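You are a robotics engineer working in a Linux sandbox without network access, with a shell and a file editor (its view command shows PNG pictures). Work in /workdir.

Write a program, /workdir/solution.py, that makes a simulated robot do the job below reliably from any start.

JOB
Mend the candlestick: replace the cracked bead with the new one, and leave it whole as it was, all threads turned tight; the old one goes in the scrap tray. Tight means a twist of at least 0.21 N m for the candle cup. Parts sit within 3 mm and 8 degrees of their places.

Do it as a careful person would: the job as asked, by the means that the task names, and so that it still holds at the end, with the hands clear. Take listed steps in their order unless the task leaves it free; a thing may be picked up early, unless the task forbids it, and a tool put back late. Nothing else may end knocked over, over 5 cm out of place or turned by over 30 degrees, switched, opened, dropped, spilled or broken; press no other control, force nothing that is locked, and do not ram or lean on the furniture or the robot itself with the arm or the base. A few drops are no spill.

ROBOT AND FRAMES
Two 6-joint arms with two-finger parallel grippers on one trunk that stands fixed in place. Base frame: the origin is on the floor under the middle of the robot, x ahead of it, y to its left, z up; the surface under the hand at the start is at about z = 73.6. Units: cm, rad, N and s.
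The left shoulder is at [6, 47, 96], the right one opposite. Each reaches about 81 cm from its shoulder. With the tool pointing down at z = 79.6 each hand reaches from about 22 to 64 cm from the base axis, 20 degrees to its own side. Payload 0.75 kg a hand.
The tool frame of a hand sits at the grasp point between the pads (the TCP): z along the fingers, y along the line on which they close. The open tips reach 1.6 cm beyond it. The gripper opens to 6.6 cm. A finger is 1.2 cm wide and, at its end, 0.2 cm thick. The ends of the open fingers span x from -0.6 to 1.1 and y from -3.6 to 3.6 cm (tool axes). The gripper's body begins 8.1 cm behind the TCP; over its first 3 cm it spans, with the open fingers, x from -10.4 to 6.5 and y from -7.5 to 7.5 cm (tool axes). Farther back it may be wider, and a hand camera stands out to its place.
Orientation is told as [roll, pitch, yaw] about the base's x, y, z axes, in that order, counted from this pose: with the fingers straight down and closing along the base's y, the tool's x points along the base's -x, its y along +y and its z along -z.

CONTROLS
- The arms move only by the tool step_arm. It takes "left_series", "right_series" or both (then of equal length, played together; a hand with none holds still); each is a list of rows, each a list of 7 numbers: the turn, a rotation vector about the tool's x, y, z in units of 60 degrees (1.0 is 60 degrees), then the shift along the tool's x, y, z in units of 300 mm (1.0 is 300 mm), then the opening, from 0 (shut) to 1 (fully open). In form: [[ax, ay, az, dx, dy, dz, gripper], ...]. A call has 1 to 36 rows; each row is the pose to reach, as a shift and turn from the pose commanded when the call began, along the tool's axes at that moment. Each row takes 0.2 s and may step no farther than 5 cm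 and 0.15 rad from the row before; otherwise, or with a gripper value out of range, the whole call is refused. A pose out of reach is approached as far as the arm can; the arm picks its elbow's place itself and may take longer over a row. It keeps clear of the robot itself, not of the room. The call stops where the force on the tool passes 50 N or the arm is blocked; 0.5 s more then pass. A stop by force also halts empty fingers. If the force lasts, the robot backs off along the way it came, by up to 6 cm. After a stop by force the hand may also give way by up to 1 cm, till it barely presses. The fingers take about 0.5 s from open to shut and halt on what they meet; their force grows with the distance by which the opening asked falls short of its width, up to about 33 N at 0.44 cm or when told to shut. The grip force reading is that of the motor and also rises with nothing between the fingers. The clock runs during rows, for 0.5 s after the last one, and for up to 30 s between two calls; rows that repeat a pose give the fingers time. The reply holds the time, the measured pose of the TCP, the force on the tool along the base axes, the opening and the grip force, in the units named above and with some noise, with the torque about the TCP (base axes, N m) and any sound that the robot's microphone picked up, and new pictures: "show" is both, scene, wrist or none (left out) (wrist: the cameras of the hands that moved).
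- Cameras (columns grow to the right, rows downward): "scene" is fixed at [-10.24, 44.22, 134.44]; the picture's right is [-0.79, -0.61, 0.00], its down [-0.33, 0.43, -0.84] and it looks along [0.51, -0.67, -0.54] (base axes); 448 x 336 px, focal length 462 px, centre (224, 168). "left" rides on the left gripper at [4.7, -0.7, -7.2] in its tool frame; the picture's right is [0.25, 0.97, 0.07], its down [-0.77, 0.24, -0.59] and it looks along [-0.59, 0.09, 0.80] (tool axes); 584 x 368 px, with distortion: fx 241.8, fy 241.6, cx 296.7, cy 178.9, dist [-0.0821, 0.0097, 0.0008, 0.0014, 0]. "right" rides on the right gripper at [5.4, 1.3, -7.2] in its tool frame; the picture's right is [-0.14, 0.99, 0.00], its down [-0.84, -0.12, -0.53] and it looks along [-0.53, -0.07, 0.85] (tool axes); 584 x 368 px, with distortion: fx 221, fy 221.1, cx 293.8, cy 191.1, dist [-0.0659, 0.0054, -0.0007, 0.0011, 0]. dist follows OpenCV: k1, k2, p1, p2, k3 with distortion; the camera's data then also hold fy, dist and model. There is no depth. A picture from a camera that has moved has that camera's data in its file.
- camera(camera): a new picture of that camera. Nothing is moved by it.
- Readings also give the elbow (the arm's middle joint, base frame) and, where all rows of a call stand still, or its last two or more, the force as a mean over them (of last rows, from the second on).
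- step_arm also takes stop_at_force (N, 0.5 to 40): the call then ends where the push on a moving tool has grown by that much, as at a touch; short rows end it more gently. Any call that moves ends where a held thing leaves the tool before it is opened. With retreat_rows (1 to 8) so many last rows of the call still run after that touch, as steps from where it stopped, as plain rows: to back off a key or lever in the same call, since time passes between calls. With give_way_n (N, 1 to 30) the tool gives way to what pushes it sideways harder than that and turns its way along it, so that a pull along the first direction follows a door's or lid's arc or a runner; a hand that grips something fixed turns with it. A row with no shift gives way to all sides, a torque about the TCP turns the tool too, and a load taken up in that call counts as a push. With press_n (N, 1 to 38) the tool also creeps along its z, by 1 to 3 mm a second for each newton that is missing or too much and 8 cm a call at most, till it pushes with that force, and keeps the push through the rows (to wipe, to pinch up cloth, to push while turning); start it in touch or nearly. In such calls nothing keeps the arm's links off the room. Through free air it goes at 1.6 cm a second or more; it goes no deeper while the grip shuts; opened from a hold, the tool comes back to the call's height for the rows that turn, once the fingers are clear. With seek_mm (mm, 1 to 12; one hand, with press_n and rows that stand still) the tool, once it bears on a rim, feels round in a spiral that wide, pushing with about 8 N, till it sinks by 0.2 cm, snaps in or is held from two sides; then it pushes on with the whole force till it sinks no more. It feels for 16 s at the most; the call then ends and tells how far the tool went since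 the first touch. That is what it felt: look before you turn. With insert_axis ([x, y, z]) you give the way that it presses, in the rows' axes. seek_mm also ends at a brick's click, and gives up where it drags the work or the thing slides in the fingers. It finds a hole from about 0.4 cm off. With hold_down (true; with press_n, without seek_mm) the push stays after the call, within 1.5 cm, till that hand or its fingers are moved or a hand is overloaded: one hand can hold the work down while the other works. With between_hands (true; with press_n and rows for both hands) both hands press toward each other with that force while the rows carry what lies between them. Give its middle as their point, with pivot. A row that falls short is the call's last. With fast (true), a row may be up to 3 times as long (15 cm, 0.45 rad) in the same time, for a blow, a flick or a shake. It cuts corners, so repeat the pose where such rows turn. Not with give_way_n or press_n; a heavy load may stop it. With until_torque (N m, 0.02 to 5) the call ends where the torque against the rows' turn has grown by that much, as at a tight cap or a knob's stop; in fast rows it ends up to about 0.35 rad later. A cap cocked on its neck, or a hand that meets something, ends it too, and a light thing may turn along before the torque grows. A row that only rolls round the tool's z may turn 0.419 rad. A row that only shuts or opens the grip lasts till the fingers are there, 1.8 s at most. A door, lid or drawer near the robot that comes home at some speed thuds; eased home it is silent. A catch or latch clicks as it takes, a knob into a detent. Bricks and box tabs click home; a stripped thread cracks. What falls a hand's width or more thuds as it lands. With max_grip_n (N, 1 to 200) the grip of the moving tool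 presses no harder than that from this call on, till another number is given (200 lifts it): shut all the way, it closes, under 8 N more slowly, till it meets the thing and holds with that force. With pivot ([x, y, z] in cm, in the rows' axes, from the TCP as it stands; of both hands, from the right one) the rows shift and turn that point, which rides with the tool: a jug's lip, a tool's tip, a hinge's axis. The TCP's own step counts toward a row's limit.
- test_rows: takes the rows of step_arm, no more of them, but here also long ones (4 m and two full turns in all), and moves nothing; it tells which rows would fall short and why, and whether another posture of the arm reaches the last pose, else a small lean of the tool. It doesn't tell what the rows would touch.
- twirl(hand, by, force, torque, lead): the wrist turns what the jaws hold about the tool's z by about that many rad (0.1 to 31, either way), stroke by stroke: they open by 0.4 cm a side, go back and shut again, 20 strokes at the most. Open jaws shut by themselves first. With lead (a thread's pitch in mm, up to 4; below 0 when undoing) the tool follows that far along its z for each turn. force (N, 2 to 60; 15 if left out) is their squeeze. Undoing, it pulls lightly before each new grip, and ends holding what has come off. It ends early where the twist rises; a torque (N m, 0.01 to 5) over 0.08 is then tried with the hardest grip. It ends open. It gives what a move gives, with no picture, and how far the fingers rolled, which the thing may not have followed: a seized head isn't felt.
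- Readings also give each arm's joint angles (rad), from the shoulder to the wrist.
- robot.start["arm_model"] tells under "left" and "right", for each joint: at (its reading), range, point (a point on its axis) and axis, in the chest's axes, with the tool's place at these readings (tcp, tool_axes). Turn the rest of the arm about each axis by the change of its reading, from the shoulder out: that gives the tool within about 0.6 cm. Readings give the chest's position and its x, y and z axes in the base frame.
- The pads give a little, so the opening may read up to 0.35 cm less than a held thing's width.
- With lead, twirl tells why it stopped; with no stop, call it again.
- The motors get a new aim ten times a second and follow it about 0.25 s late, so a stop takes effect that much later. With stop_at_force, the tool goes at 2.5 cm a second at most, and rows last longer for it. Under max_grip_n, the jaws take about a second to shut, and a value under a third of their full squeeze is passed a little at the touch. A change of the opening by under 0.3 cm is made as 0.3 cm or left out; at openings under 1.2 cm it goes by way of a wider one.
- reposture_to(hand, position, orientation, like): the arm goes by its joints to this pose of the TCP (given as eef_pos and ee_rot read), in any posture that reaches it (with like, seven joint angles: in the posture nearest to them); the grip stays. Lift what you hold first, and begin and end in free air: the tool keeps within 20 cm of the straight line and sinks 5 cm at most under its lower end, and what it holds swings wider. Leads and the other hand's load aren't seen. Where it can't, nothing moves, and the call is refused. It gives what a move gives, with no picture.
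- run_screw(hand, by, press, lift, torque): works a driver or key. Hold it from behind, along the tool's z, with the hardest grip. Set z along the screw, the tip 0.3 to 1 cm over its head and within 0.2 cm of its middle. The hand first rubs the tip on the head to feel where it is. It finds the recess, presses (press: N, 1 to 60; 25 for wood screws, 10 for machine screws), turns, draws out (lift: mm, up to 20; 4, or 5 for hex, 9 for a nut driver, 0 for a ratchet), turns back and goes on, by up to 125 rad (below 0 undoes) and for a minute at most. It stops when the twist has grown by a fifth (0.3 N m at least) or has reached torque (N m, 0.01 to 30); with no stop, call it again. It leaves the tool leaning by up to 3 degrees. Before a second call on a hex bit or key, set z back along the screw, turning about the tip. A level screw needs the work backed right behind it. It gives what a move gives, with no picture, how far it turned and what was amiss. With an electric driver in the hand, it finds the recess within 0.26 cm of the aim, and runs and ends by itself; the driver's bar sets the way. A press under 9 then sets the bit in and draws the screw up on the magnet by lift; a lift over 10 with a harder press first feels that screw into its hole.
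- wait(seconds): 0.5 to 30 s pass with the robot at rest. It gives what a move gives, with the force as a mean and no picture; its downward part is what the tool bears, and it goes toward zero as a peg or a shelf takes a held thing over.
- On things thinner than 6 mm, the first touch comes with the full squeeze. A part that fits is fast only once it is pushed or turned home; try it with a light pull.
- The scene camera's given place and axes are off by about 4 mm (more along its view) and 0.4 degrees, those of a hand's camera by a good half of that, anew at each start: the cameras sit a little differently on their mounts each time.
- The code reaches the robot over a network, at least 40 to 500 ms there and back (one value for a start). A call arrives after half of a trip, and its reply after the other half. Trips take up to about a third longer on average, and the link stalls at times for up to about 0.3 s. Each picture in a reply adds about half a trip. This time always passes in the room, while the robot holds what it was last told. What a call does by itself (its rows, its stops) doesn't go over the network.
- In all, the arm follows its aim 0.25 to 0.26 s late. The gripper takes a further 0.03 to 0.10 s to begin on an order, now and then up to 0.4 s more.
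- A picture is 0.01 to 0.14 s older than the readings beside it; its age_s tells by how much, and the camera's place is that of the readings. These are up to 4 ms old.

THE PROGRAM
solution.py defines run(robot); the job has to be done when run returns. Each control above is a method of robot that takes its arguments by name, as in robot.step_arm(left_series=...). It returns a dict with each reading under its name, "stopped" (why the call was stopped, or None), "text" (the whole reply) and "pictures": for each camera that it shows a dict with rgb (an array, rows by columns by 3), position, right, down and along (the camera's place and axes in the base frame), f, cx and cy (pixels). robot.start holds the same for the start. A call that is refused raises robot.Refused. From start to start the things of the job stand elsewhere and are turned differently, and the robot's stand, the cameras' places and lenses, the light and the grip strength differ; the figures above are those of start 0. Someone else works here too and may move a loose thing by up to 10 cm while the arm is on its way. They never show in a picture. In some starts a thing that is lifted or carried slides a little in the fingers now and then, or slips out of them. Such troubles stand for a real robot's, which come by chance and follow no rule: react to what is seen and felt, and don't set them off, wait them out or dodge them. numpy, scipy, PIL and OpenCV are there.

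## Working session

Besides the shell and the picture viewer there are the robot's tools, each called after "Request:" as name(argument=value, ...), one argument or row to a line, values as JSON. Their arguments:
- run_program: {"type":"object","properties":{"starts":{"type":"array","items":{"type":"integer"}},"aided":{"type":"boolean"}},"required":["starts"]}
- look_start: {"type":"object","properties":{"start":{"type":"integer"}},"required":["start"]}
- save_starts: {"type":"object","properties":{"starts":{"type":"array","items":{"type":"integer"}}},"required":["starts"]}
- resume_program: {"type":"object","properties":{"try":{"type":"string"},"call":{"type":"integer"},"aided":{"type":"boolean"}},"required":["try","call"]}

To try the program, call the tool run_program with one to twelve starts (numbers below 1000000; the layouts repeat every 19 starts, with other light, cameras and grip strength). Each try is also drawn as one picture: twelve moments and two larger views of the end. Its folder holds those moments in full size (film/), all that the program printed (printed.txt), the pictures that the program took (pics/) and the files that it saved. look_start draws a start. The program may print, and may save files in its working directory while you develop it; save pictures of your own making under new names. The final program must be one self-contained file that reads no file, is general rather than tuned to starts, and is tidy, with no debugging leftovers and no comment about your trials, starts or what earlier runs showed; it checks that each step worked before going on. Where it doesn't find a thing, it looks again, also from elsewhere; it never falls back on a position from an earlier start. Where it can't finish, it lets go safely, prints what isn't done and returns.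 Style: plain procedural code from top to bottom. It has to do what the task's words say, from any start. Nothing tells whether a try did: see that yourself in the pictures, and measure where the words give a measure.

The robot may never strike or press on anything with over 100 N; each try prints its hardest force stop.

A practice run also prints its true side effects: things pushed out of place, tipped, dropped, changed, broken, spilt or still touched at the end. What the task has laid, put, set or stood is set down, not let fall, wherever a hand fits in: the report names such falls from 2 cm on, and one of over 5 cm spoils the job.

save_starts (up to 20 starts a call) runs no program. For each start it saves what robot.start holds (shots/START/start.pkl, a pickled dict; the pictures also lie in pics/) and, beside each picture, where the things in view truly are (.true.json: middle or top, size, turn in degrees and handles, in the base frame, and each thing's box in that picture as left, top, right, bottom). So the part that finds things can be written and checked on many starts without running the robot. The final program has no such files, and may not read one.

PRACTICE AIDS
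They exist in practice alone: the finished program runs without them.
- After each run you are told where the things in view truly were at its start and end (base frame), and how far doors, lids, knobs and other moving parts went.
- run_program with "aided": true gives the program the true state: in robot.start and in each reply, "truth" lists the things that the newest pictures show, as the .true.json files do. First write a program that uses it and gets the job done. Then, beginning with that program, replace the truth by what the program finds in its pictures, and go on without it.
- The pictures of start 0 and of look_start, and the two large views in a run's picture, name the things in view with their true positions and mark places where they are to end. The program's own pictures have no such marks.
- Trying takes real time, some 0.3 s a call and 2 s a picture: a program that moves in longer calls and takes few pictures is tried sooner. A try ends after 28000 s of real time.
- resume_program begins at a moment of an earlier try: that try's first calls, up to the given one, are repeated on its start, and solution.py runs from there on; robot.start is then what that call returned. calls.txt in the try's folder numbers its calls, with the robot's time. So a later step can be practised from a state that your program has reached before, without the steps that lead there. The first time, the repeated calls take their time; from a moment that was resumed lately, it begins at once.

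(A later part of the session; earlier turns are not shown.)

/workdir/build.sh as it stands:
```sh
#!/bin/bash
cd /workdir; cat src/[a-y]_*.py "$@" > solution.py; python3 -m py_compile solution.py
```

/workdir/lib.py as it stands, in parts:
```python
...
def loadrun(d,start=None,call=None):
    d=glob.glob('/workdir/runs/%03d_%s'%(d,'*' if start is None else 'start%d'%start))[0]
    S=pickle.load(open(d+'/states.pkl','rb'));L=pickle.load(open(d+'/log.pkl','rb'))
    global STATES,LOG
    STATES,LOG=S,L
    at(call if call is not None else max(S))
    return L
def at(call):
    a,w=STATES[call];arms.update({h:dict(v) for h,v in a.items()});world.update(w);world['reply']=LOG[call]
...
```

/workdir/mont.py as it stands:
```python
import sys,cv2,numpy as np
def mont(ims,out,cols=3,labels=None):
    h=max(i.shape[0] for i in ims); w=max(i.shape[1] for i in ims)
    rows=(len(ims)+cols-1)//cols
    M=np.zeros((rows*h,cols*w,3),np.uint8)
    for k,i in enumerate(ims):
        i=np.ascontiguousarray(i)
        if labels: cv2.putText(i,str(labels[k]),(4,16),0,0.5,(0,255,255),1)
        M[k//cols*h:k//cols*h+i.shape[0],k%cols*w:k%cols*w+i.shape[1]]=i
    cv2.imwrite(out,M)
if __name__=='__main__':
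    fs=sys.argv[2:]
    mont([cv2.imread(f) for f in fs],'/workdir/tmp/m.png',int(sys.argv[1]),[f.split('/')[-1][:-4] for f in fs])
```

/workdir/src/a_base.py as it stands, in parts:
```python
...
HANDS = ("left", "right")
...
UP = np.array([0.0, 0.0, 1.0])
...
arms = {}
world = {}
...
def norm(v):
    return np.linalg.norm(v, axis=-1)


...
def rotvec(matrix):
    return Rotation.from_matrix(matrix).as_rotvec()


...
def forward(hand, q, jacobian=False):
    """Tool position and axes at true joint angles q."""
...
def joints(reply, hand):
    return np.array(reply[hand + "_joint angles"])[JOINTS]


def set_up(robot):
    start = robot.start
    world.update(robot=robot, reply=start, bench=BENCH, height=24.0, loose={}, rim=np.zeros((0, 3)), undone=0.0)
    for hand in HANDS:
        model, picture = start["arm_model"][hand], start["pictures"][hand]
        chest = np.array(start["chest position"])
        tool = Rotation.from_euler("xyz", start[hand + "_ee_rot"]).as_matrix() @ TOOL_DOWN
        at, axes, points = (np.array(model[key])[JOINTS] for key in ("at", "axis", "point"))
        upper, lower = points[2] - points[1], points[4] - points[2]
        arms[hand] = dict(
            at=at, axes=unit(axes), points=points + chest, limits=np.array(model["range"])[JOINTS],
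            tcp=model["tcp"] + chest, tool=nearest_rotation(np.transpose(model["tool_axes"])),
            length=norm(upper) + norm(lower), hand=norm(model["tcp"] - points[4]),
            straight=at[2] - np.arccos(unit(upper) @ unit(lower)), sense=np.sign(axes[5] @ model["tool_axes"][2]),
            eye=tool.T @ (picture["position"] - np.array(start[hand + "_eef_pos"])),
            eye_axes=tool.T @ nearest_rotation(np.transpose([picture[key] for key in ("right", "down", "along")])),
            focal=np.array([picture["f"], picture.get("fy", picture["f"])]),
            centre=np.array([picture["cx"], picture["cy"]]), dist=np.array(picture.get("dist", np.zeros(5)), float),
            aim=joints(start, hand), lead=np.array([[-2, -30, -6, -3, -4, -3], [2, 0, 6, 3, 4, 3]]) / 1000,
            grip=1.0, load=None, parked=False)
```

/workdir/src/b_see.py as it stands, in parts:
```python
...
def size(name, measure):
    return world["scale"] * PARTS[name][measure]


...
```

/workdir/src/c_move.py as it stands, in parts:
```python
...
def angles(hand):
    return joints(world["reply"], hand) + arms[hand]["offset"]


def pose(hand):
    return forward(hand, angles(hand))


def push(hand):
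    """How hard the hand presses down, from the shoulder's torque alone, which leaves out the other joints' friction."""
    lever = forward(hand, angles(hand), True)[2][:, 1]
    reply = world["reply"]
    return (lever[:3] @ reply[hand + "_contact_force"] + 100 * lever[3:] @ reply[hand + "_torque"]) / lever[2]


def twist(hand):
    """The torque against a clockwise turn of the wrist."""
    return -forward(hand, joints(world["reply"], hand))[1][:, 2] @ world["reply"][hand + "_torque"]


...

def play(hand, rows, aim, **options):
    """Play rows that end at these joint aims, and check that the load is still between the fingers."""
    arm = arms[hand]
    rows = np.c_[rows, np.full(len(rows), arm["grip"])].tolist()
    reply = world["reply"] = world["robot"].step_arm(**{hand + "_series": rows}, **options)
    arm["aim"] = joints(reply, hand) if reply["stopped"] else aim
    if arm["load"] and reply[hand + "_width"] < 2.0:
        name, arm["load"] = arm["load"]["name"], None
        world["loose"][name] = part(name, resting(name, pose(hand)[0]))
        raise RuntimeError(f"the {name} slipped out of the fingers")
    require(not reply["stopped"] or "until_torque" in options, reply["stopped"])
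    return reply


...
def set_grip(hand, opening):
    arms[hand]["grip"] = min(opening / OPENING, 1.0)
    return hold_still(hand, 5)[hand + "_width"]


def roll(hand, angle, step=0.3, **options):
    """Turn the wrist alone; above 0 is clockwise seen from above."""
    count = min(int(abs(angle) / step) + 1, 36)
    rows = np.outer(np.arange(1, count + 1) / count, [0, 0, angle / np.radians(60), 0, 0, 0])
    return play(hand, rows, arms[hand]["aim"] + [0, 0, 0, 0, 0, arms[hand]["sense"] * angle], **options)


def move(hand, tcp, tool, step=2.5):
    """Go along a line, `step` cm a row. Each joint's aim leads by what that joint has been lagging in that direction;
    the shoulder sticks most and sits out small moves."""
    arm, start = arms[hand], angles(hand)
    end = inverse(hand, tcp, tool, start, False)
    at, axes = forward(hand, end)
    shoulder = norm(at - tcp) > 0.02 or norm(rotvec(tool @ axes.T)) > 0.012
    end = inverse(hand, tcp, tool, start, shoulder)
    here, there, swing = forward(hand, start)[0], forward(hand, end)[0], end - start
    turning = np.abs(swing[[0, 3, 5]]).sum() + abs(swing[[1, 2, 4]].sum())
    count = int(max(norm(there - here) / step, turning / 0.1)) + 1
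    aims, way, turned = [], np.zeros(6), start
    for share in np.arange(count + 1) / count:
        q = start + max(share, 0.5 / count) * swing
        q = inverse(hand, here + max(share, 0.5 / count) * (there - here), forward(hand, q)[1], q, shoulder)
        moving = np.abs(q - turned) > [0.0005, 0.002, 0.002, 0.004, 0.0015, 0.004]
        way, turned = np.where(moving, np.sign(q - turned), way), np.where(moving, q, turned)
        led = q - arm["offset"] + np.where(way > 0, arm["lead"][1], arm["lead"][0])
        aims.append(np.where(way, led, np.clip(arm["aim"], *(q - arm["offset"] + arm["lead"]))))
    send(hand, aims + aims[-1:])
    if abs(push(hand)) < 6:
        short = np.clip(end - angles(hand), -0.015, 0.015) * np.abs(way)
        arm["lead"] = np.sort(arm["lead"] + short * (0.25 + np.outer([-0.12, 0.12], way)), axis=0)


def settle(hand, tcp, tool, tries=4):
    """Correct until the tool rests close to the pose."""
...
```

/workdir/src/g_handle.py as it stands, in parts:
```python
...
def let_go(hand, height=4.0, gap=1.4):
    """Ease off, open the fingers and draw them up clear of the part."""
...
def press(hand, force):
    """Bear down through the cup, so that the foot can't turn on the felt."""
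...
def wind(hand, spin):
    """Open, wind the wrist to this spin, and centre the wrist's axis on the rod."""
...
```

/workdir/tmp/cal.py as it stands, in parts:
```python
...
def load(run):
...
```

```bash
cd /workdir && cat > tmp/t.py <<'E'
from lib import *
import lib,warnings
warnings.simplefilter('ignore')
np.set_printoptions(precision=0)
L=loadrun(14,7)
for i in [100,200,300,400,450,470,492,495,503,504,505,506,507,509,510,511,512,513,530,548,549,550,551,552,553,554,555,556]:
    at(i);r=L[i];h='right'
    print(i,'.'.join(r['stack'][1:4]),'z%.1f'%pose(h)[0][2],'p%.0f'%push(h),'aim-q',1000*(arms[h]['aim']-joints(r,h)),'lead',1000*arms[h]['lead'][0],1000*arms[h]['lead'][1],r['stopped'] or '')
E
python3 tmp/t.py | sed 's/\. / /g; s/  */ /g'
```

```text
100 unscrew.wind.move z89.9 p4 aim-q [ -2 -16 5 2 -3 -4.] lead [ -2 -25 -7 2 -9 -7.] [2 6 9 4 0 1.] 
200 put_aside.set_down.lower z77.3 p6 aim-q [ -1 16 6 8 -11 -7.] lead [ -2 -24 -5 5 -10 -7.] [ 1 13 8 14 -2 0.] 
300 thread.look.hold_still z92.1 p2 aim-q [-7 10 3 10 -2 -8.] lead [ -6 -33 3 -1 -8 -6.] [-2 3 10 11 -5 -1.] 
400 put_on.fetch.pick_up z79.5 p-1 aim-q [ 16 102 3 -2 -121 12.] lead [ 9 -2 27 -5 -96 -4.] [ 15 57 44 0 -75 8.] 
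450 tighten.wind.set_grip z89.8 p1 aim-q [ 16 60 57 -7 -123 10.] lead [ 15 5 56 -7 -135 2.] [ 20 60 84 -2 -123 10.] 
470 tighten.wind.roll z89.5 p2 aim-q [ 17 61 61 -4 -127 -10.] lead [ 15 10 54 -7 -134 2.] [ 20 62 80 -2 -122 10.] 
492 tighten.wind.move z89.7 p9 aim-q [ 16 65 63 -2 -130 5.] lead [ 13 15 55 -7 -130 2.] [ 19 65 81 -2 -122 10.] 
495 tighten.wind.look z89.5 p2 aim-q [ 16 62 63 -4 -123 4.] lead [ 13 15 55 -7 -130 2.] [ 19 65 81 -2 -122 10.] 
503 tighten.turn_cup.press z89.7 p12 aim-q [ 13 82 59 -4 -128 6.] lead [ 12 15 54 -7 -130 2.] [ 18 65 77 -2 -123 10.] 
504 tighten.turn_cup.roll z89.8 p7 aim-q [0 0 0 0 0 0.] lead [ 12 15 54 -7 -130 2.] [ 18 65 77 -2 -123 10.] stopped in row 6 (right hand): the torque grew by the amount asked; the commanded pose is now the measured one
505 tighten.wind.move z89.6 p21 aim-q [ 8 40 7 2 -21 16.] lead [ 12 15 54 -7 -130 2.] [ 18 65 77 -2 -123 10.] 
506 tighten.wind.set_grip z88.4 p2 aim-q [ 1 17 -0 4 -1 16.] lead [ 12 15 54 -7 -130 2.] [ 18 65 77 -2 -123 10.] 
507 tighten.wind.roll z88.1 p2 aim-q [ 1 10 -0 -0 -1 27.] lead [ 12 15 54 -7 -130 2.] [ 18 65 77 -2 -123 10.] 
509 tighten.wind.settle z85.7 p-2 aim-q [ -1 11 -10 -5 6 15.] lead [ 7 13 48 -7 -128 7.] [ 16 60 75 -2 -117 12.] 
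510 tighten.wind.settle z86.7 p-3 aim-q [ -3 -23 -8 0 1 16.] lead [ 3 7 42 -7 -126 7.] [ 15 58 74 -2 -112 13.] 
511 tighten.wind.settle z87.0 p-2 aim-q [ -4 -26 -10 2 6 15.] lead [ 1 2 37 -7 -124 8.] [ 14 56 72 -2 -106 14.] 
512 tighten.wind.settle z87.5 p-2 aim-q [ -3 -23 -12 2 9 13.] lead [ -1 -4 31 -7 -122 8.] [ 13 54 70 -1 -100 14.] 
513 tighten.pinch.set_grip z87.6 p-0 aim-q [ -3 -21 -12 2 7 13.] lead [ -1 -4 31 -7 -122 8.] [ 13 54 70 -1 -100 14.] 
530 tighten.turn_cup.press z87.3 p23 aim-q [-9 65 9 4 -5 26.] lead [ -1 -4 31 -7 -122 8.] [ 13 54 70 -1 -100 14.] 
548 put_on.on_top.find_stick z97.4 p-4 aim-q [ 0 -36 5 4 -18 -10.] lead [ -1 -25 11 -7 -114 -0.] [ 13 46 63 -1 -78 11.] 
549 put_on.on_top.find_stick z97.1 p-0 aim-q [ -4 -19 13 3 -8 -4.] lead [ -2 -23 9 -6 -112 -2.] [ 13 47 57 1 -73 6.] 
550 put_on.on_top.find_stick z97.1 p1 aim-q [ -4 -17 11 3 -8 -4.] lead [ -2 -23 9 -6 -112 -2.] [ 13 47 57 1 -73 6.] 
551 reach_for_rod.travel.cross_to z94.9 p-1 aim-q [ -3 10 -12 3 -3 -12.] lead [ -2 -25 4 -6 -110 -6.] [ 13 42 55 1 -67 4.] 
552 reach_for_rod.look.hold_still z94.9 p-1 aim-q [ -3 10 -12 3 -3 -12.] lead [ -2 -25 4 -6 -110 -6.] [ 13 42 55 1 -67 4.] 
553 reach_for_rod.move.send z92.1 p1 aim-q [ -1 4 9 3 -17 -8.] lead [ -2 -25 2 -6 -105 -6.] [ 13 42 49 1 -65 4.] 
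554 reach_for_rod.look.hold_still z92.1 p2 aim-q [ -1 4 9 3 -15 -8.] lead [ -2 -25 2 -6 -105 -6.] [ 13 42 49 1 -65 4.] 
555 reach_for_rod.move.send z87.5 p2 aim-q [ 2 10 8 3 -13 -6.] lead [ -3 -27 -0 -6 -99 -6.] [ 9 36 44 1 -63 4.] 
556 reach_for_rod.look.hold_still z87.5 p2 aim-q [ 2 10 8 3 -13 -6.] lead [ -3 -27 -0 -6 -99 -6.] [ 9 36 44 1 -63 4.] 
```

```bash
cd /workdir && cat > tmp/t.py <<'E'
from lib import *
import lib,warnings
warnings.simplefilter('ignore')
np.set_printoptions(precision=1)
for s in (1,2,4,6,7,9,13,16):
  L=loadrun(14,s);last={h:np.zeros(3) for h in HANDS}
  for i in range(1,len(L)):
    at(i);r=L[i];h='left' if 'left_series' in r['args'] else 'right'
    d=forward(h,arms[h]['aim'])[0]-forward(h,joints(r,h))[0]
    if norm((d-last[h])[:2])>1.3 and abs(push(h))<8:
      print(s,i,h[0],'.'.join(r['stack'][-7:-3]),pose(h)[0],d,np.round(joints(r,h),2).tolist(),len(r['args'][h+'_series']),'%.1f'%(r['clock']-L[i-1]['clock']),[l for l in r['text'].split('\n') if not l.startswith(('left','right','clock','chest','stops'))])
    last[h]=d
E
python3 tmp/t.py | sed 's/  */ /g' | cut -c1-260
```

```text
7 542 r screw_on.let_go [ 36.8 -11. 87.4] [0. 0. 0.] [0.86, 0.46, 1.55, 0.05, 1.03, -0.25] 3 1.1 ['stopped in row 2 (right hand): the force on the tool passed its limit at 50 N (the readings are from after the stop); the commanded pose is now the measured one'
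```

```bash
cd /workdir && cat > tmp/t.py <<'E'
from lib import *
import lib,warnings
warnings.simplefilter('ignore')
np.set_printoptions(precision=1)
for s in (1,2,4,6,7,9,13,16):
  L=loadrun(14,s)
  print(s,[ (h[0],(1000*lib.STATES[max(lib.STATES)-60][0][h]['lead'].mean(0)).astype(int).tolist()) for h in HANDS])
L=loadrun(14,7)
for i in range(325,400):
    at(i);r=L[i];h='left' if 'left_series' in r['args'] else 'right'
    d=forward(h,arms[h]['aim'])[0]-forward(h,joints(r,h))[0]
    if 'send' in r['stack']: print(i,h[0],'.'.join(r['stack'][-6:-3]),pose(h)[0],d,np.round(joints(r,h),2)[[1,2,4]].tolist(),len(r['args'][h+'_series']),'%.1f'%(r['clock']-L[i-1]['clock']))
E
python3 tmp/t.py | sed 's/  */ /g' | cut -c1-200
```

```text
1 [('l', [-2, -8, 1, 11, -2, -5]), ('r', [5, -2, -3, -7, -1, 6])]
2 [('l', [3, -1, -2, 0, 0, 3]), ('r', [-3, -14, 0, 16, 0, -10])]
4 [('l', [1, -4, -3, 0, 0, 1]), ('r', [0, -19, 1, 0, 1, 0])]
6 [('l', [0, -20, 9, 3, -6, -1]), ('r', [3, -8, -1, -3, 0, 3])]
7 [('l', [6, 0, -6, -5, 1, 6]), ('r', [2, 3, 19, -2, -73, -1])]
9 [('l', [0, -20, 16, 4, -11, -1]), ('r', [3, -11, 4, -11, -4, 4])]
13 [('l', [2, -1, -6, -2, 2, 3]), ('r', [0, -18, 4, 9, -4, -4])]
16 [('l', [-1, -11, 4, 1, -4, 0]), ('r', [0, -8, 0, 0, -1, 2])]
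325 r look_at.travel.cross_to [ 29.2 -25.8 95.4] [0.1 0.2 0.7] [-0.1, 2.04, 1.15] 7 2.4
326 r look_at.travel.cross_to [ 16.5 -17.5 95. ] [-0.1 0.4 -0. ] [-0.08, 2.04, 1.16] 36 8.0
327 r look_at.travel.cross_to [ 16.5 -17.5 95. ] [-0.1 0.4 -0. ] [-0.08, 2.04, 1.16] 1 1.0
328 r look_at.travel.cross_to [ 16.6 -17.3 88.7] [-0.2 -0.2 -0.5] [0.02, 2.16, 0.93] 8 2.5
330 r pick_up.travel.cross_to [ 16.6 -17.3 95.3] [0. 0.3 0.8] [-0.09, 2.04, 1.15] 7 2.8
331 r pick_up.travel.cross_to [ 24.1 -19.2 95.2] [ 0.1 0.2 -0.1] [-0.03, 1.97, 1.17] 30 6.8
332 r pick_up.travel.cross_to [ 24.1 -19.3 86.7] [-0.2 -0.1 -0.6] [0.11, 2.13, 0.87] 10 2.8
334 r put_on.fetch.pick_up [ 24.2 -19.1 82. ] [-0.4 -0.1 -0.6] [0.22, 2.16, 0.72] 8 2.6
336 r put_on.fetch.pick_up [ 24.1 -19. 78.5] [-0.5 -0.3 -1.1] [0.32, 2.18, 0.6] 13 3.3
338 r put_on.fetch.pick_up [ 24.1 -19.1 78.3] [-0.4 -0.3 -1.6] [0.32, 2.18, 0.6] 6 1.9
340 r fetch.pick_up.settle [ 24. -19.2 78.2] [-0.4 -0.3 -1.7] [0.32, 2.19, 0.6] 4 1.6
341 r fetch.pick_up.settle [ 24. -19.3 78.2] [-0.4 -0.2 -1.9] [0.32, 2.19, 0.6] 4 1.5
342 r fetch.pick_up.settle [ 23.9 -19.3 78.2] [-0.4 -0.2 -2.1] [0.32, 2.19, 0.6] 4 1.4
343 r fetch.pick_up.settle [ 23.7 -19.7 78.3] [-0.2 0.1 -2.3] [0.32, 2.19, 0.62] 4 1.6
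346 r fetch.pick_up.rise [ 23.9 -19.5 83.1] [ 0. 0.5 -1.4] [0.2, 2.15, 0.78] 7 2.4
347 r thread.travel.cross_to [ 24.2 -19.2 96.8] [-0.3 0.2 -1.4] [-0.02, 1.91, 1.26] 11 2.9
348 r thread.travel.cross_to [ 35.5 -13.3 94.7] [-0.3 0.2 -2.3] [0.37, 1.44, 1.34] 15 3.9
350 r put_on.thread [ 35.7 -13. 93.8] [-0.4 0.1 -1.2] [0.36, 1.48, 1.28] 9 2.9
352 r put_on.thread [ 35.5 -13. 93.6] [-0.5 0.2 -1.3] [0.36, 1.48, 1.27] 8 2.5
354 r put_on.thread [ 35.6 -13.1 93.4] [-0.4 0.1 -1.4] [0.36, 1.49, 1.26] 8 2.6
356 r put_on.thread [ 35.5 -13.1 93.2] [-0.4 0.1 -1.3] [0.36, 1.5, 1.25] 7 2.4
358 r put_on.thread [ 35.5 -13.1 92.9] [-0.5 0.1 -1.4] [0.36, 1.51, 1.24] 7 2.3
360 r put_on.thread [ 35.5 -13.2 92.5] [-0.4 0.1 -1.3] [0.36, 1.52, 1.23] 6 2.2
362 r put_on.thread [ 35.3 -13.4 92. ] [-0.4 0.2 -1.1] [0.36, 1.54, 1.21] 5 1.9
364 r put_on.thread [ 34.7 -14. 92. ] [-0.4 0.2 -1.1] [0.36, 1.54, 1.25] 3 1.6
366 r put_on.thread [ 35.2 -13.5 92. ] [-0.3 0.4 -1. ] [0.36, 1.54, 1.22] 5 2.0
368 r put_on.thread [ 35.3 -13.4 91.7] [-0.5 0.2 -1.3] [0.36, 1.55, 1.2] 5 1.9
370 r put_on.thread [ 35.3 -13.4 91.4] [-0.5 0.2 -1.3] [0.36, 1.56, 1.18] 5 2.0
372 r put_on.thread [ 35.1 -13.5 90.4] [-0.6 0. -2.8] [0.38, 1.57, 1.17] 5 2.0
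374 r put_on.thread.lower [ 34.9 -13.6 88.3] [-0.5 -0. -2.9] [0.4, 1.62, 1.1] 11 3.2
375 r put_on.thread.lower [ 35.4 -13.6 87.5] [ 0.1 0.4 -2.3] [0.42, 1.61, 1.09] 6 2.0
376 r put_on.let_go [ 35.4 -13.6 87.5] [ 0. 0.4 -2.3] [0.42, 1.61, 1.09] 3 1.4
378 r put_on.let_go.rise [ 35.6 -13.4 94.2] [-0.2 0.3 -0.6] [0.35, 1.48, 1.29] 24 5.6
379 r look_at.travel.cross_to [ 28.2 -21.5 96.1] [-0.4 0. -1.9] [-0.04, 1.95, 1.18] 7 2.2
381 r look_at.travel.cross_to [ 28.4 -21.7 95.2] [-0.3 -0.1 -2.9] [-0.01, 1.95, 1.17] 3 2.1
383 r look_at.travel.cross_to [ 22.1 -11.3 95.4] [-0.4 0.3 -2.5] [0.16, 1.72, 1.24] 7 3.0
385 r look_at.travel.cross_to [ 29.8 -12.9 95.3] [-0.2 0.3 -2.4] [0.22, 1.64, 1.23] 19 4.8
387 r look_at.travel.cross_to [15.6 -7.2 95.3] [-0.6 0.2 -2.5] [0.22, 1.65, 1.26] 34 7.8
388 r look_at.travel.cross_to [15.5 -7.4 88.8] [-0.6 -0.2 -2.9] [0.28, 1.79, 1.03] 8 2.4
390 r pick_up.travel.cross_to [15.6 -7.4 95.6] [-0.5 0.1 -1.1] [0.2, 1.66, 1.25] 7 2.4
391 r pick_up.travel.cross_to [23.7 -7.6 94.8] [-0.4 0.3 -2.3] [0.3, 1.55, 1.28] 19 4.6
392 r pick_up.travel.cross_to [23.5 -7.8 87.1] [-0.6 -0. -2.8] [0.37, 1.71, 1.02] 9 2.6
394 r put_on.fetch.pick_up [23.5 -8. 82.7] [-0.5 -0.2 -2.8] [0.44, 1.76, 0.9] 8 2.6
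396 r put_on.fetch.pick_up [23.3 -8.1 80.4] [-0.5 0.1 -4.5] [0.48, 1.78, 0.84] 13 2.7
398 r put_on.fetch.pick_up [23.2 -8.4 79.5] [-0.1 0.4 -4.2] [0.5, 1.79, 0.82] 11 3.1
```

```bash
cd /workdir && cat > tmp/t.py <<'E'
from lib import *
import lib,warnings
L=loadrun(14,7)
print(L[396]['text'])
print([k for k in L[396] if k not in L[394]])
for i in range(394,408):
    at(i);print(i,L[i]['stack'][-5:-2],pose('right')[0],pose('right')[1][:,0],'%.0f'%push('right'),L[i]['right_contact_force'])
import collections,re
c=collections.Counter()
for s in (1,2,4,6,7,9,13,16):
  L=loadrun(14,s)
  for r in L:
    for l in r['text'].split('\n'): c[re.sub(r'[-\d.\[\], ]+',' ',l)[:150]]+=1
for k,v in c.items(): print(v,k)
E
python3 tmp/t.py | sed 's/  */ /g' | cut -c1-250
```

```text
clock: 936.5
left_eef_pos: [38.45, 42.19, 105.03]
left_ee_rot: [-0.05, -0.032, -0.07]
left_contact_force: [1.6, -0.3, -2.0]
left_torque: [0.02, -0.09, -0.03]
left_width: 6.59
left_finger_force: 0.0
left_joint angles: [0.119, -0.126, 0.0, 1.749, 0.049, 1.485, 0.044]
left_elbow: [8.09, 46.72, 126.5]
right_eef_pos: [23.13, -7.52, 80.64]
right_ee_rot: [0.045, -0.033, 1.045]
right_contact_force: [0.6, 1.4, 1.9]
right_torque: [-0.13, 0.05, 0.04]
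right_width: 6.59
right_finger_force: 0.0
right_joint angles: [1.141, 0.485, 0.0, 1.78, 0.056, 0.841, 0.058]
right_elbow: [14.0, -29.5, 119.8]
right hand out of reach, approached as far as the arm can: row 9 (row 9: the arm would meet the robot's body; short by 0.6 cm and 0.0 rad)
right joints allow a turn about the tool's z of: [1.92, 0.0]
chest position: [-0.0, 0.01, 96.01]
chest axes: [[1.0, 0.0, 0.0], [0.0, 1.0, 0.0], [0.0, 0.0, 1.0]]
['right hand out of reach, approached as far as the arm can']
394 ['fetch', 'pick_up', 'move'] [23.52 -8. 82.66] [-0.4 -0.91 0. ] 3 [0.4, 0.5, 2.8]
395 ['fetch', 'pick_up', 'look'] [23.52 -8. 82.66] [-0.4 -0.91 0. ] 1 [0.3, 1.7, 1.0]
396 ['fetch', 'pick_up', 'move'] [23.29 -8.12 80.44] [-0.4 -0.92 0. ] 2 [0.6, 1.4, 1.9]
397 ['fetch', 'pick_up', 'look'] [23.29 -8.12 80.44] [-0.4 -0.92 0. ] 2 [0.4, 1.0, 1.8]
398 ['fetch', 'pick_up', 'move'] [23.22 -8.38 79.47] [-0.4 -0.92 0.01] -0 [-1.7, -4.1, 1.7]
399 ['fetch', 'pick_up', 'look'] [23.22 -8.38 79.47] [-0.4 -0.92 0.01] -1 [-2.3, -3.7, 1.4]
400 ['pick_up', 'settle', 'move'] [23.28 -8.24 79.5 ] [-0.4 -0.91 0.01] -1 [-0.5, -4.7, 1.2]
401 ['pick_up', 'settle', 'move'] [23.37 -8.06 79.46] [-0.41 -0.91 -0. ] -1 [-1.4, -3.3, 1.2]
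402 ['pick_up', 'settle', 'move'] [23.43 -7.91 79.32] [-0.4 -0.92 -0. ] 1 [-1.9, -2.8, 3.0]
403 ['pick_up', 'settle', 'move'] [23.54 -7.68 79.15] [-0.41 -0.91 -0.01] -2 [-2.0, -4.0, 0.5]
404 ['take_hold', 'pinch', 'set_grip'] [23.52 -7.65 79.11] [-0.41 -0.91 -0.02] -1 [-1.7, -3.6, 1.2]
405 ['pick_up', 'take_hold', 'look'] [23.52 -7.65 79.11] [-0.41 -0.91 -0.02] -0 [-2.2, -3.8, 1.7]
406 ['pick_up', 'rise', 'move'] [23.66 -7.28 84.4 ] [-0.41 -0.91 -0.04] -3 [-0.1, -0.3, -3.3]
407 ['travel', 'cross_to', 'move'] [24.1 -6.38 97.25] [-0.41 -0.91 -0.05] -4 [-0.9, -0.1, -4.2]
4569 clock: 
4569 left_eef_pos: 
4569 left_ee_rot: 
4569 left_contact_force: 
4569 left_torque: 
4569 left_width: 
4569 left_finger_force: 
4569 left_joint angles: 
4569 left_elbow: 
4569 right_eef_pos: 
4569 right_ee_rot: 
4569 right_contact_force: 
4569 right_torque: 
4569 right_width: 
4569 right_finger_force: 
4569 right_joint angles: 
4569 right_elbow: 
4569 chest position: 
4569 chest axes: 
2167 left joints allow a turn about the tool's z of: 
2394 right joints allow a turn about the tool's z of: 
1701 left_mean force: 
1701 right_mean force: 
3 stopped in row (left hand): the torque grew by the amount asked; the commanded pose is now the measured one
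4 stopped in row (right hand): the torque grew by the amount asked; the commanded pose is now the measured one
6 right hand out of reach approached as far as the arm can: row (row : the arm would meet the robot's body; short by cm and rad)
77 stops so far: the hardest at N
1 stopped in row (right hand): the force on the tool passed its limit at N (the readings are from after the stop); the commanded pose is now the measure
```

```bash
cd /workdir && python3 - <<'E'
from tmp.ed import *
sub('a_base.py','''lead=np.array([[-2, -30, -6, -3, -4, -3], [2, 0, 6, 3, 4, 3]]) / 1000,
            grip''','''lead=LEAD, grip''')
sub('a_base.py','SPINS =','LEAD = np.array([[-2, -30, -6, -3, -4, -3], [2, 0, 6, 3, 4, 3]]) / 1000\nSPINS =')
sub('c_move.py','''    arm["aim"] = joints(reply, hand) if reply["stopped"] else aim
''','''    arm["aim"] = aim
    if reply["stopped"] or "out of reach" in reply["text"]:
        arm.update(aim=joints(reply, hand), lead=LEAD)
''')
fn('c_move.py','send','''
def send(hand, aims):
    """Pass through a list of joint aims, with more put in where they lie far apart."""
    path = []
    for start, end in zip([arms[hand]["aim"]] + aims, aims):
        path += list(np.linspace(start, end, int(turning(end - start) / 0.14) + 2)[1:])
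    for first in range(0, len(path), 36):
        batch = path[first:first + 36]
        tcp, tool = forward(hand, arms[hand]["aim"])
        rows = [np.r_[rotvec(tool.T @ axes) / np.radians(60), tool.T @ (at - tcp) / 30]
                for at, axes in (forward(hand, aim) for aim in batch)]
        play(hand, rows, batch[-1])
''')
sub('c_move.py','''def play(''','''def turning(swing):
    """The most that this change of the joints turns the tool."""
    return np.abs(swing[[0, 3, 5]]).sum() + abs(swing[[1, 2, 4]].sum())


def play(''')
sub('c_move.py','''    turning = np.abs(swing[[0, 3, 5]]).sum() + abs(swing[[1, 2, 4]].sum())
    count = int(max(norm(there - here) / step, turning / 0.1)) + 1''','''    count = int(max(norm(there - here) / step, turning(swing) / 0.1)) + 1''')
s=open('exp/log.py').read()
s+='''
def resume(robot,run,start,call):
    import glob
    a,w=pickle.load(open(glob.glob('/workdir/runs/%03d_start%d'%(run,start))[0]+'/states.pkl','rb'))[call]
    arms.update(a);world.update(w,robot=robot,reply=robot.start)
'''
open('exp/log.py','w').write(s)
E
grep -c "out of reach" runs/014_start7/notes.txt
cat > exp/g1.py <<'E'
def trial(robot):
    s,c=(2,472) if abs(robot.start['right_eef_pos'][0]-37)<2 else (4,625)
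    resume(robot,14,s,c);h='right'
    def yaw(r):
        T={t['name']:t['yaw'] for t in r['truth'] if 'centre' in t}
        return T.get('candle cup',999),T.get('candlestick foot',999)
    for z in (1.9,1.3,0.7,-0.1):
        wind(h,-60);tcp,tool=pose(h)
        settle(h,world['stick']['at']+(size('cup','seat')+z)*UP,tool)
        print('\nz',z,'w',set_grip(h,0));press(h,8);Ts=[];q0=angles(h)[5]
        for k in range(45):
            r=roll(h,.06,.03,show='wrist');Ts.append(twist(h))
            if max(Ts)>.09: print('%.0f:%d/%d T%.2f p%.0f z%.1f'%(np.degrees(angles(h)[5]-q0),*yaw(r),twist(h),push(h),pose(h)[0][2]-world['bench']-size('cup','seat')),end='|')
            if sum(np.array(Ts)>.15)>8 or max(Ts)>.47:break
        wind(h,0);settle(h,world['stick']['at']+(size('cup','seat')+z)*UP,pose(h)[1]);set_grip(h,0);press(h,8);q0=angles(h)[5];print('\n back',end=' ')
        for k in range(9):
            r=roll(h,-.05,.03,show='wrist')
            print('%.0f:%d/%d T%.2f'%(np.degrees(angles(h)[5]-q0),*yaw(r),twist(h)),end='|')
        roll(h,-.3,.1)
    let_go(h,5)
E
./build.sh exp/log.py exp/g1.py
```

```text
6
```

Request:
resume_program(
  try="014_start2",
  call=472,
  aided=true,
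)

```text
start 2: the program crashed; ended at 1058 s after 31 calls; force stops 0; side effects: stick cup is still touched; picture: runs/015_start2/film.png
truly, at the start (base frame, cm): candlestick foot middle [36.8, -6.0, 81.3], turned -58.0 degrees; brass spacer middle [36.8, -6.0, 77.9], turned -58.0 degrees; large blue bead middle [36.8, -6.0, 79.8], turned -58.0 degrees; new bead middle [34.5, 3.5, 76.1], turned -80.0 degrees; large blue bead middle [36.8, -6.0, 85.6], turned -58.0 degrees; candle cup middle [36.8, -6.0, 88.9], turned -58.0 degrees; cracked bead middle [36.8, -6.0, 82.7], turned -58.0 degrees; scrap tray top [36.9, -26.2, 75.0], turned 121.0 degrees; label middle [34.2, 19.1, 78.8], turned -92.0 degrees; scrap tray middle [36.9, -26.2, 75.9], turned 121.0 degrees; label feeder middle [40.4, 18.9, 78.6], turned -92.0 degrees; repair board middle [35.0, -11.7, 74.1], turned -89.0 degrees; candlestick leaflet middle [67.4, -16.6, 87.0], turned -93.0 degrees; mailer right inner wall middle [28.0, 32.6, 73.8], turned to -0.0 degrees (shut 90.0, open 0.0); mailer right wall top middle [28.2, 35.5, 73.8], turned to -0.0 degrees (shut 90.0, open 0.0); mailer right back ear middle [36.1, 38.5, 73.8], turned to 0.0 degrees (shut 90.0, open 0.0)
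truly, at the end (base frame, cm): candlestick foot middle [37.2, -5.8, 81.3], turned -54.0 degrees; brass spacer middle [37.2, -5.9, 77.9], turned -54.0 degrees; large blue bead middle [37.2, -5.8, 79.8], turned -54.0 degrees; new bead middle [37.3, -5.8, 82.7], turned -58.0 degrees; large blue bead middle [37.2, -5.9, 85.6], turned -52.0 degrees; candle cup middle [37.2, -5.8, 88.9], turned 165.0 degrees; cracked bead middle [37.0, -26.2, 76.5], turned -69.0 degrees; scrap tray top [37.1, -26.1, 74.9], turned 121.0 degrees; repair board middle [35.1, -11.6, 74.1], turned -89.0 degrees; scrap tray middle [37.1, -26.1, 75.9], turned 121.0 degrees; label middle [34.2, 19.1, 78.8], turned -92.0 degrees; label feeder middle [40.4, 18.9, 78.6], turned -92.0 degrees; mailer right back ear middle [36.1, 38.5, 73.8], turned to 0.0 degrees (shut 90.0, open 0.0); mailer back wall middle [37.2, 49.0, 73.8], turned to -0.0 degrees (shut 90.0, open 0.0); mailer right lid wing middle [44.2, 38.6, 73.8], turned to 0.0 degrees (shut 90.0, open 0.0); mailer lid middle [44.8, 48.4, 73.8], turned to -0.0 degrees (shut 90.0, open 0.0)
truly, parts that move: mailer right inner wall turns from 90 (shut) to 0 (open) degrees: -0 at the start, -0 to -0 on the way, -0 at the end; mailer right wall top turns from 90 (shut) to 0 (open) degrees: -0 at the start, -0 to -0 on the way, -0 at the end; mailer right back ear turns from 90 (shut) to 0 (open) degrees: 0 at the start, 0 to 0 on the way, 0 at the end; mailer right outer wall turns from 90 (shut) to 0 (open) degrees: -0 at the start, -0 to -0 on the way, -0 at the end; mailer back wall turns from 90 (shut) to 0 (open) degrees: -0 at the start, -0 to -0 on the way, -0 at the end; mailer right lid wing turns from 90 (shut) to 0 (open) degrees: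 0 at the start, 0 to 0 on the way, 0 at the end; mailer lid turns from 90 (shut) to 0 (open) degrees: -0 at the start, -0 to -0 on the way, -0 at the end

z 1.9 w 2.81
real 103 cpu 1
Traceback (most recent call last):
  File "solution.py", line 1304, in run
    try: (trial if 'trial' in globals() else _run)(robot)
         ~~~~~~~~~~~~~~~~~~~~~~~~~~~~~~~~~~~~~~~~~^^^^^^^
  File "solution.py", line 1325, in trial
    if max(Ts)>.09: print('%.0f:%d/%d T%.2f p%.0f z%.1f'%(np.degrees(angles(h)[5]-q0),*yaw(r),twist(h),push(h),pose(h)[0][2]-world['bench']-size('cup','seat')),end='|')
                                                                                       ~~~^^^
  File "solution.py", line 1317, in yaw
    T={t['name']:t['yaw'] for t in r['truth'] if 'centre' in t}
                 ~^^^^^^^
KeyError: 'yaw'
```

```bash
cd /workdir && sed -i "s/t\['yaw'\] for/t.get('yaw') for/" exp/g1.py && ./build.sh exp/log.py exp/g1.py
```

```text
(no output)
```

Request:
resume_program(
  try="014_start2",
  call=472,
  aided=true,
)

```text
start 2: the program ran to its end; ended at 1308 s after 215 calls; force stops 0; side effects: none; picture: runs/016_start2/film.png
truly, at the start (base frame, cm): candlestick foot middle [36.8, -6.0, 81.3], turned -58.0 degrees; brass spacer middle [36.8, -6.0, 77.9], turned -58.0 degrees; large blue bead middle [36.8, -6.0, 79.8], turned -58.0 degrees; new bead middle [34.5, 3.5, 76.1], turned -80.0 degrees; large blue bead middle [36.8, -6.0, 85.6], turned -58.0 degrees; candle cup middle [36.8, -6.0, 88.9], turned -58.0 degrees; cracked bead middle [36.8, -6.0, 82.7], turned -58.0 degrees; scrap tray top [36.9, -26.2, 75.0], turned 121.0 degrees; label middle [34.2, 19.1, 78.8], turned -92.0 degrees; scrap tray middle [36.9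, -26.2, 75.9], turned 121.0 degrees; label feeder middle [40.4, 18.9, 78.6], turned -92.0 degrees; repair board middle [35.0, -11.7, 74.1], turned -89.0 degrees; candlestick leaflet middle [67.4, -16.6, 87.0], turned -93.0 degrees; mailer right inner wall middle [28.0, 32.6, 73.8], turned to -0.0 degrees (shut 90.0, open 0.0); mailer right wall top middle [28.2, 35.5, 73.8], turned to -0.0 degrees (shut 90.0, open 0.0); mailer right back ear middle [36.1, 38.5, 73.8], turned to 0.0 degrees (shut 90.0, open 0.0)
truly, at the end (base frame, cm): candlestick foot middle [37.3, -5.6, 81.3], turned -57.0 degrees; large blue bead middle [37.3, -5.6, 79.8], turned -57.0 degrees; new bead middle [37.3, -5.6, 82.7], turned -61.0 degrees; large blue bead middle [37.2, -5.6, 85.6], turned -56.0 degrees; candle cup middle [37.3, -5.6, 88.9], turned 165.0 degrees; cracked bead middle [37.0, -26.1, 76.5], turned -69.0 degrees; scrap tray top [37.1, -25.9, 75.0], turned 121.0 degrees; repair board middle [35.2, -11.5, 74.1], turned -89.0 degrees; scrap tray middle [37.1, -25.9, 75.9], turned 121.0 degrees; label middle [34.2, 19.1, 78.8], turned -92.0 degrees; label feeder middle [40.4, 18.9, 78.6], turned -92.0 degrees; mailer right back ear middle [36.1, 38.5, 73.8], turned to 0.0 degrees (shut 90.0, open 0.0); mailer back wall middle [37.2, 49.0, 73.8], turned to -0.0 degrees (shut 90.0, open 0.0); mailer right lid wing middle [44.2, 38.6, 73.8], turned to 0.0 degrees (shut 90.0, open 0.0); mailer lid middle [44.8, 48.4, 73.8], turned to -0.0 degrees (shut 90.0, open 0.0); mailer right outer wall middle [28.5, 38.4, 73.8], turned to -0.0 degrees (shut 90.0, open 0.0)
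truly, parts that move: mailer right inner wall turns from 90 (shut) to 0 (open) degrees: -0 at the start, -0 to -0 on the way, -0 at the end; mailer right wall top turns from 90 (shut) to 0 (open) degrees: -0 at the start, -0 to -0 on the way, -0 at the end; mailer right back ear turns from 90 (shut) to 0 (open) degrees: 0 at the start, 0 to 0 on the way, 0 at the end; mailer back wall turns from 90 (shut) to 0 (open) degrees: -0 at the start, -0 to -0 on the way, -0 at the end; mailer right lid wing turns from 90 (shut) to 0 (open) degrees: 0 at the start, 0 to 0 on the way, 0 at the end; mailer lid turns from 90 (shut) to 0 (open) degrees: -0 at the start, -0 to -0 on the way, -0 at the end; mailer right outer wall turns from 90 (shut) to 0 (open) degrees: -0 at the start, -0 to -0 on the way, -0 at the end

z 1.9 w 2.81
51:169/-54 T0.12 p9 z1.8|54:165/-54 T0.10 p9 z1.8|58:162/-54 T0.11 p7 z1.8|61:158/-54 T0.12 p10 z1.8|65:155/-54 T0.16 p10 z1.8|68:151/-54 T0.18 p11 z1.9|71:148/-54 T0.20 p8 z1.9|75:145/-54 T0.20 p14 z1.9|78:142/-55 T0.25 p13 z1.9|81:139/-55 T0.31 p11 z1.9|85:136/-55 T0.31 p10 z1.8|88:132/-55 T0.36 p8 z1.9|92:129/-56 T0.37 p7 z1.9|
 back -1:130/-56 T-0.26|-5:133/-56 T-0.22|-7:136/-56 T-0.23|-10:139/-55 T-0.20|-14:142/-55 T-0.17|-16:145/-55 T-0.19|-19:148/-55 T-0.14|-22:150/-55 T-0.12|-25:154/-55 T-0.10|
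z 1.3 w 2.87
3:168/-55 T0.13 p10 z1.4|6:165/-55 T0.08 p10 z1.5|10:161/-55 T0.11 p10 z1.3|13:158/-55 T0.12 p10 z1.3|16:155/-55 T0.18 p11 z1.3|20:152/-55 T0.15 p11 z1.4|23:148/-55 T0.19 p10 z1.4|26:145/-55 T0.21 p10 z1.4|30:142/-56 T0.25 p10 z1.4|33:138/-56 T0.28 p9 z1.4|37:135/-56 T0.29 p11 z1.4|40:132/-56 T0.37 p10 z1.4|43:130/-56 T0.30 p10 z1.3|47:130/-56 T0.27 p8 z1.3|
 back -2:132/-56 T-0.24|-5:134/-56 T-0.23|-7:137/-56 T-0.19|-10:140/-56 T-0.24|-13:143/-56 T-0.19|-16:146/-56 T-0.19|-20:149/-56 T-0.18|-22:152/-56 T-0.12|-25:155/-56 T-0.09|
z 0.7 w 2.87
6:166/-56 T0.09 p10 z0.4|10:163/-56 T0.10 p10 z0.4|13:159/-56 T0.13 p11 z0.4|16:156/-56 T0.14 p11 z0.4|20:153/-56 T0.17 p11 z0.4|23:149/-56 T0.17 p11 z0.4|26:146/-56 T0.23 p10 z0.4|30:143/-56 T0.24 p10 z0.4|33:139/-56 T0.31 p11 z0.4|36:136/-56 T0.30 p12 z0.4|40:132/-56 T0.34 p11 z0.4|43:131/-57 T0.31 p11 z0.4|47:131/-57 T0.27 p10 z0.4|
 back -2:133/-57 T-0.24|-4:135/-57 T-0.22|-7:138/-57 T-0.21|-11:141/-56 T-0.19|-13:144/-56 T-0.15|-16:147/-56 T-0.19|-19:149/-56 T-0.14|-22:153/-56 T-0.13|-25:156/-56 T-0.07|
z -0.1 w 2.81
3:170/-56 T0.10 p12 z-0.2|7:166/-56 T0.10 p12 z-0.2|10:163/-56 T0.11 p11 z-0.2|13:159/-56 T0.11 p12 z-0.2|17:156/-56 T0.11 p12 z-0.2|20:153/-56 T0.14 p10 z-0.2|23:149/-56 T0.16 p12 z-0.2|27:146/-57 T0.22 p12 z-0.1|30:143/-57 T0.23 p12 z-0.1|33:140/-57 T0.28 p11 z-0.1|37:136/-57 T0.30 p12 z-0.1|40:133/-57 T0.36 p12 z-0.1|43:130/-57 T0.34 p12 z-0.1|47:127/-57 T0.35 p11 z-0.1|50:124/-58 T0.42 p10 z-0.1|
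 back -2:125/-58 T-0.24|-4:128/-58 T-0.26|-7:130/-58 T-0.24|-10:133/-58 T-0.22|-13:136/-57 T-0.19|-16:139/-57 T-0.23|-19:142/-57 T-0.16|-22:145/-57 T-0.17|-25:148/-57 T-0.12|real 713 cpu 3
```

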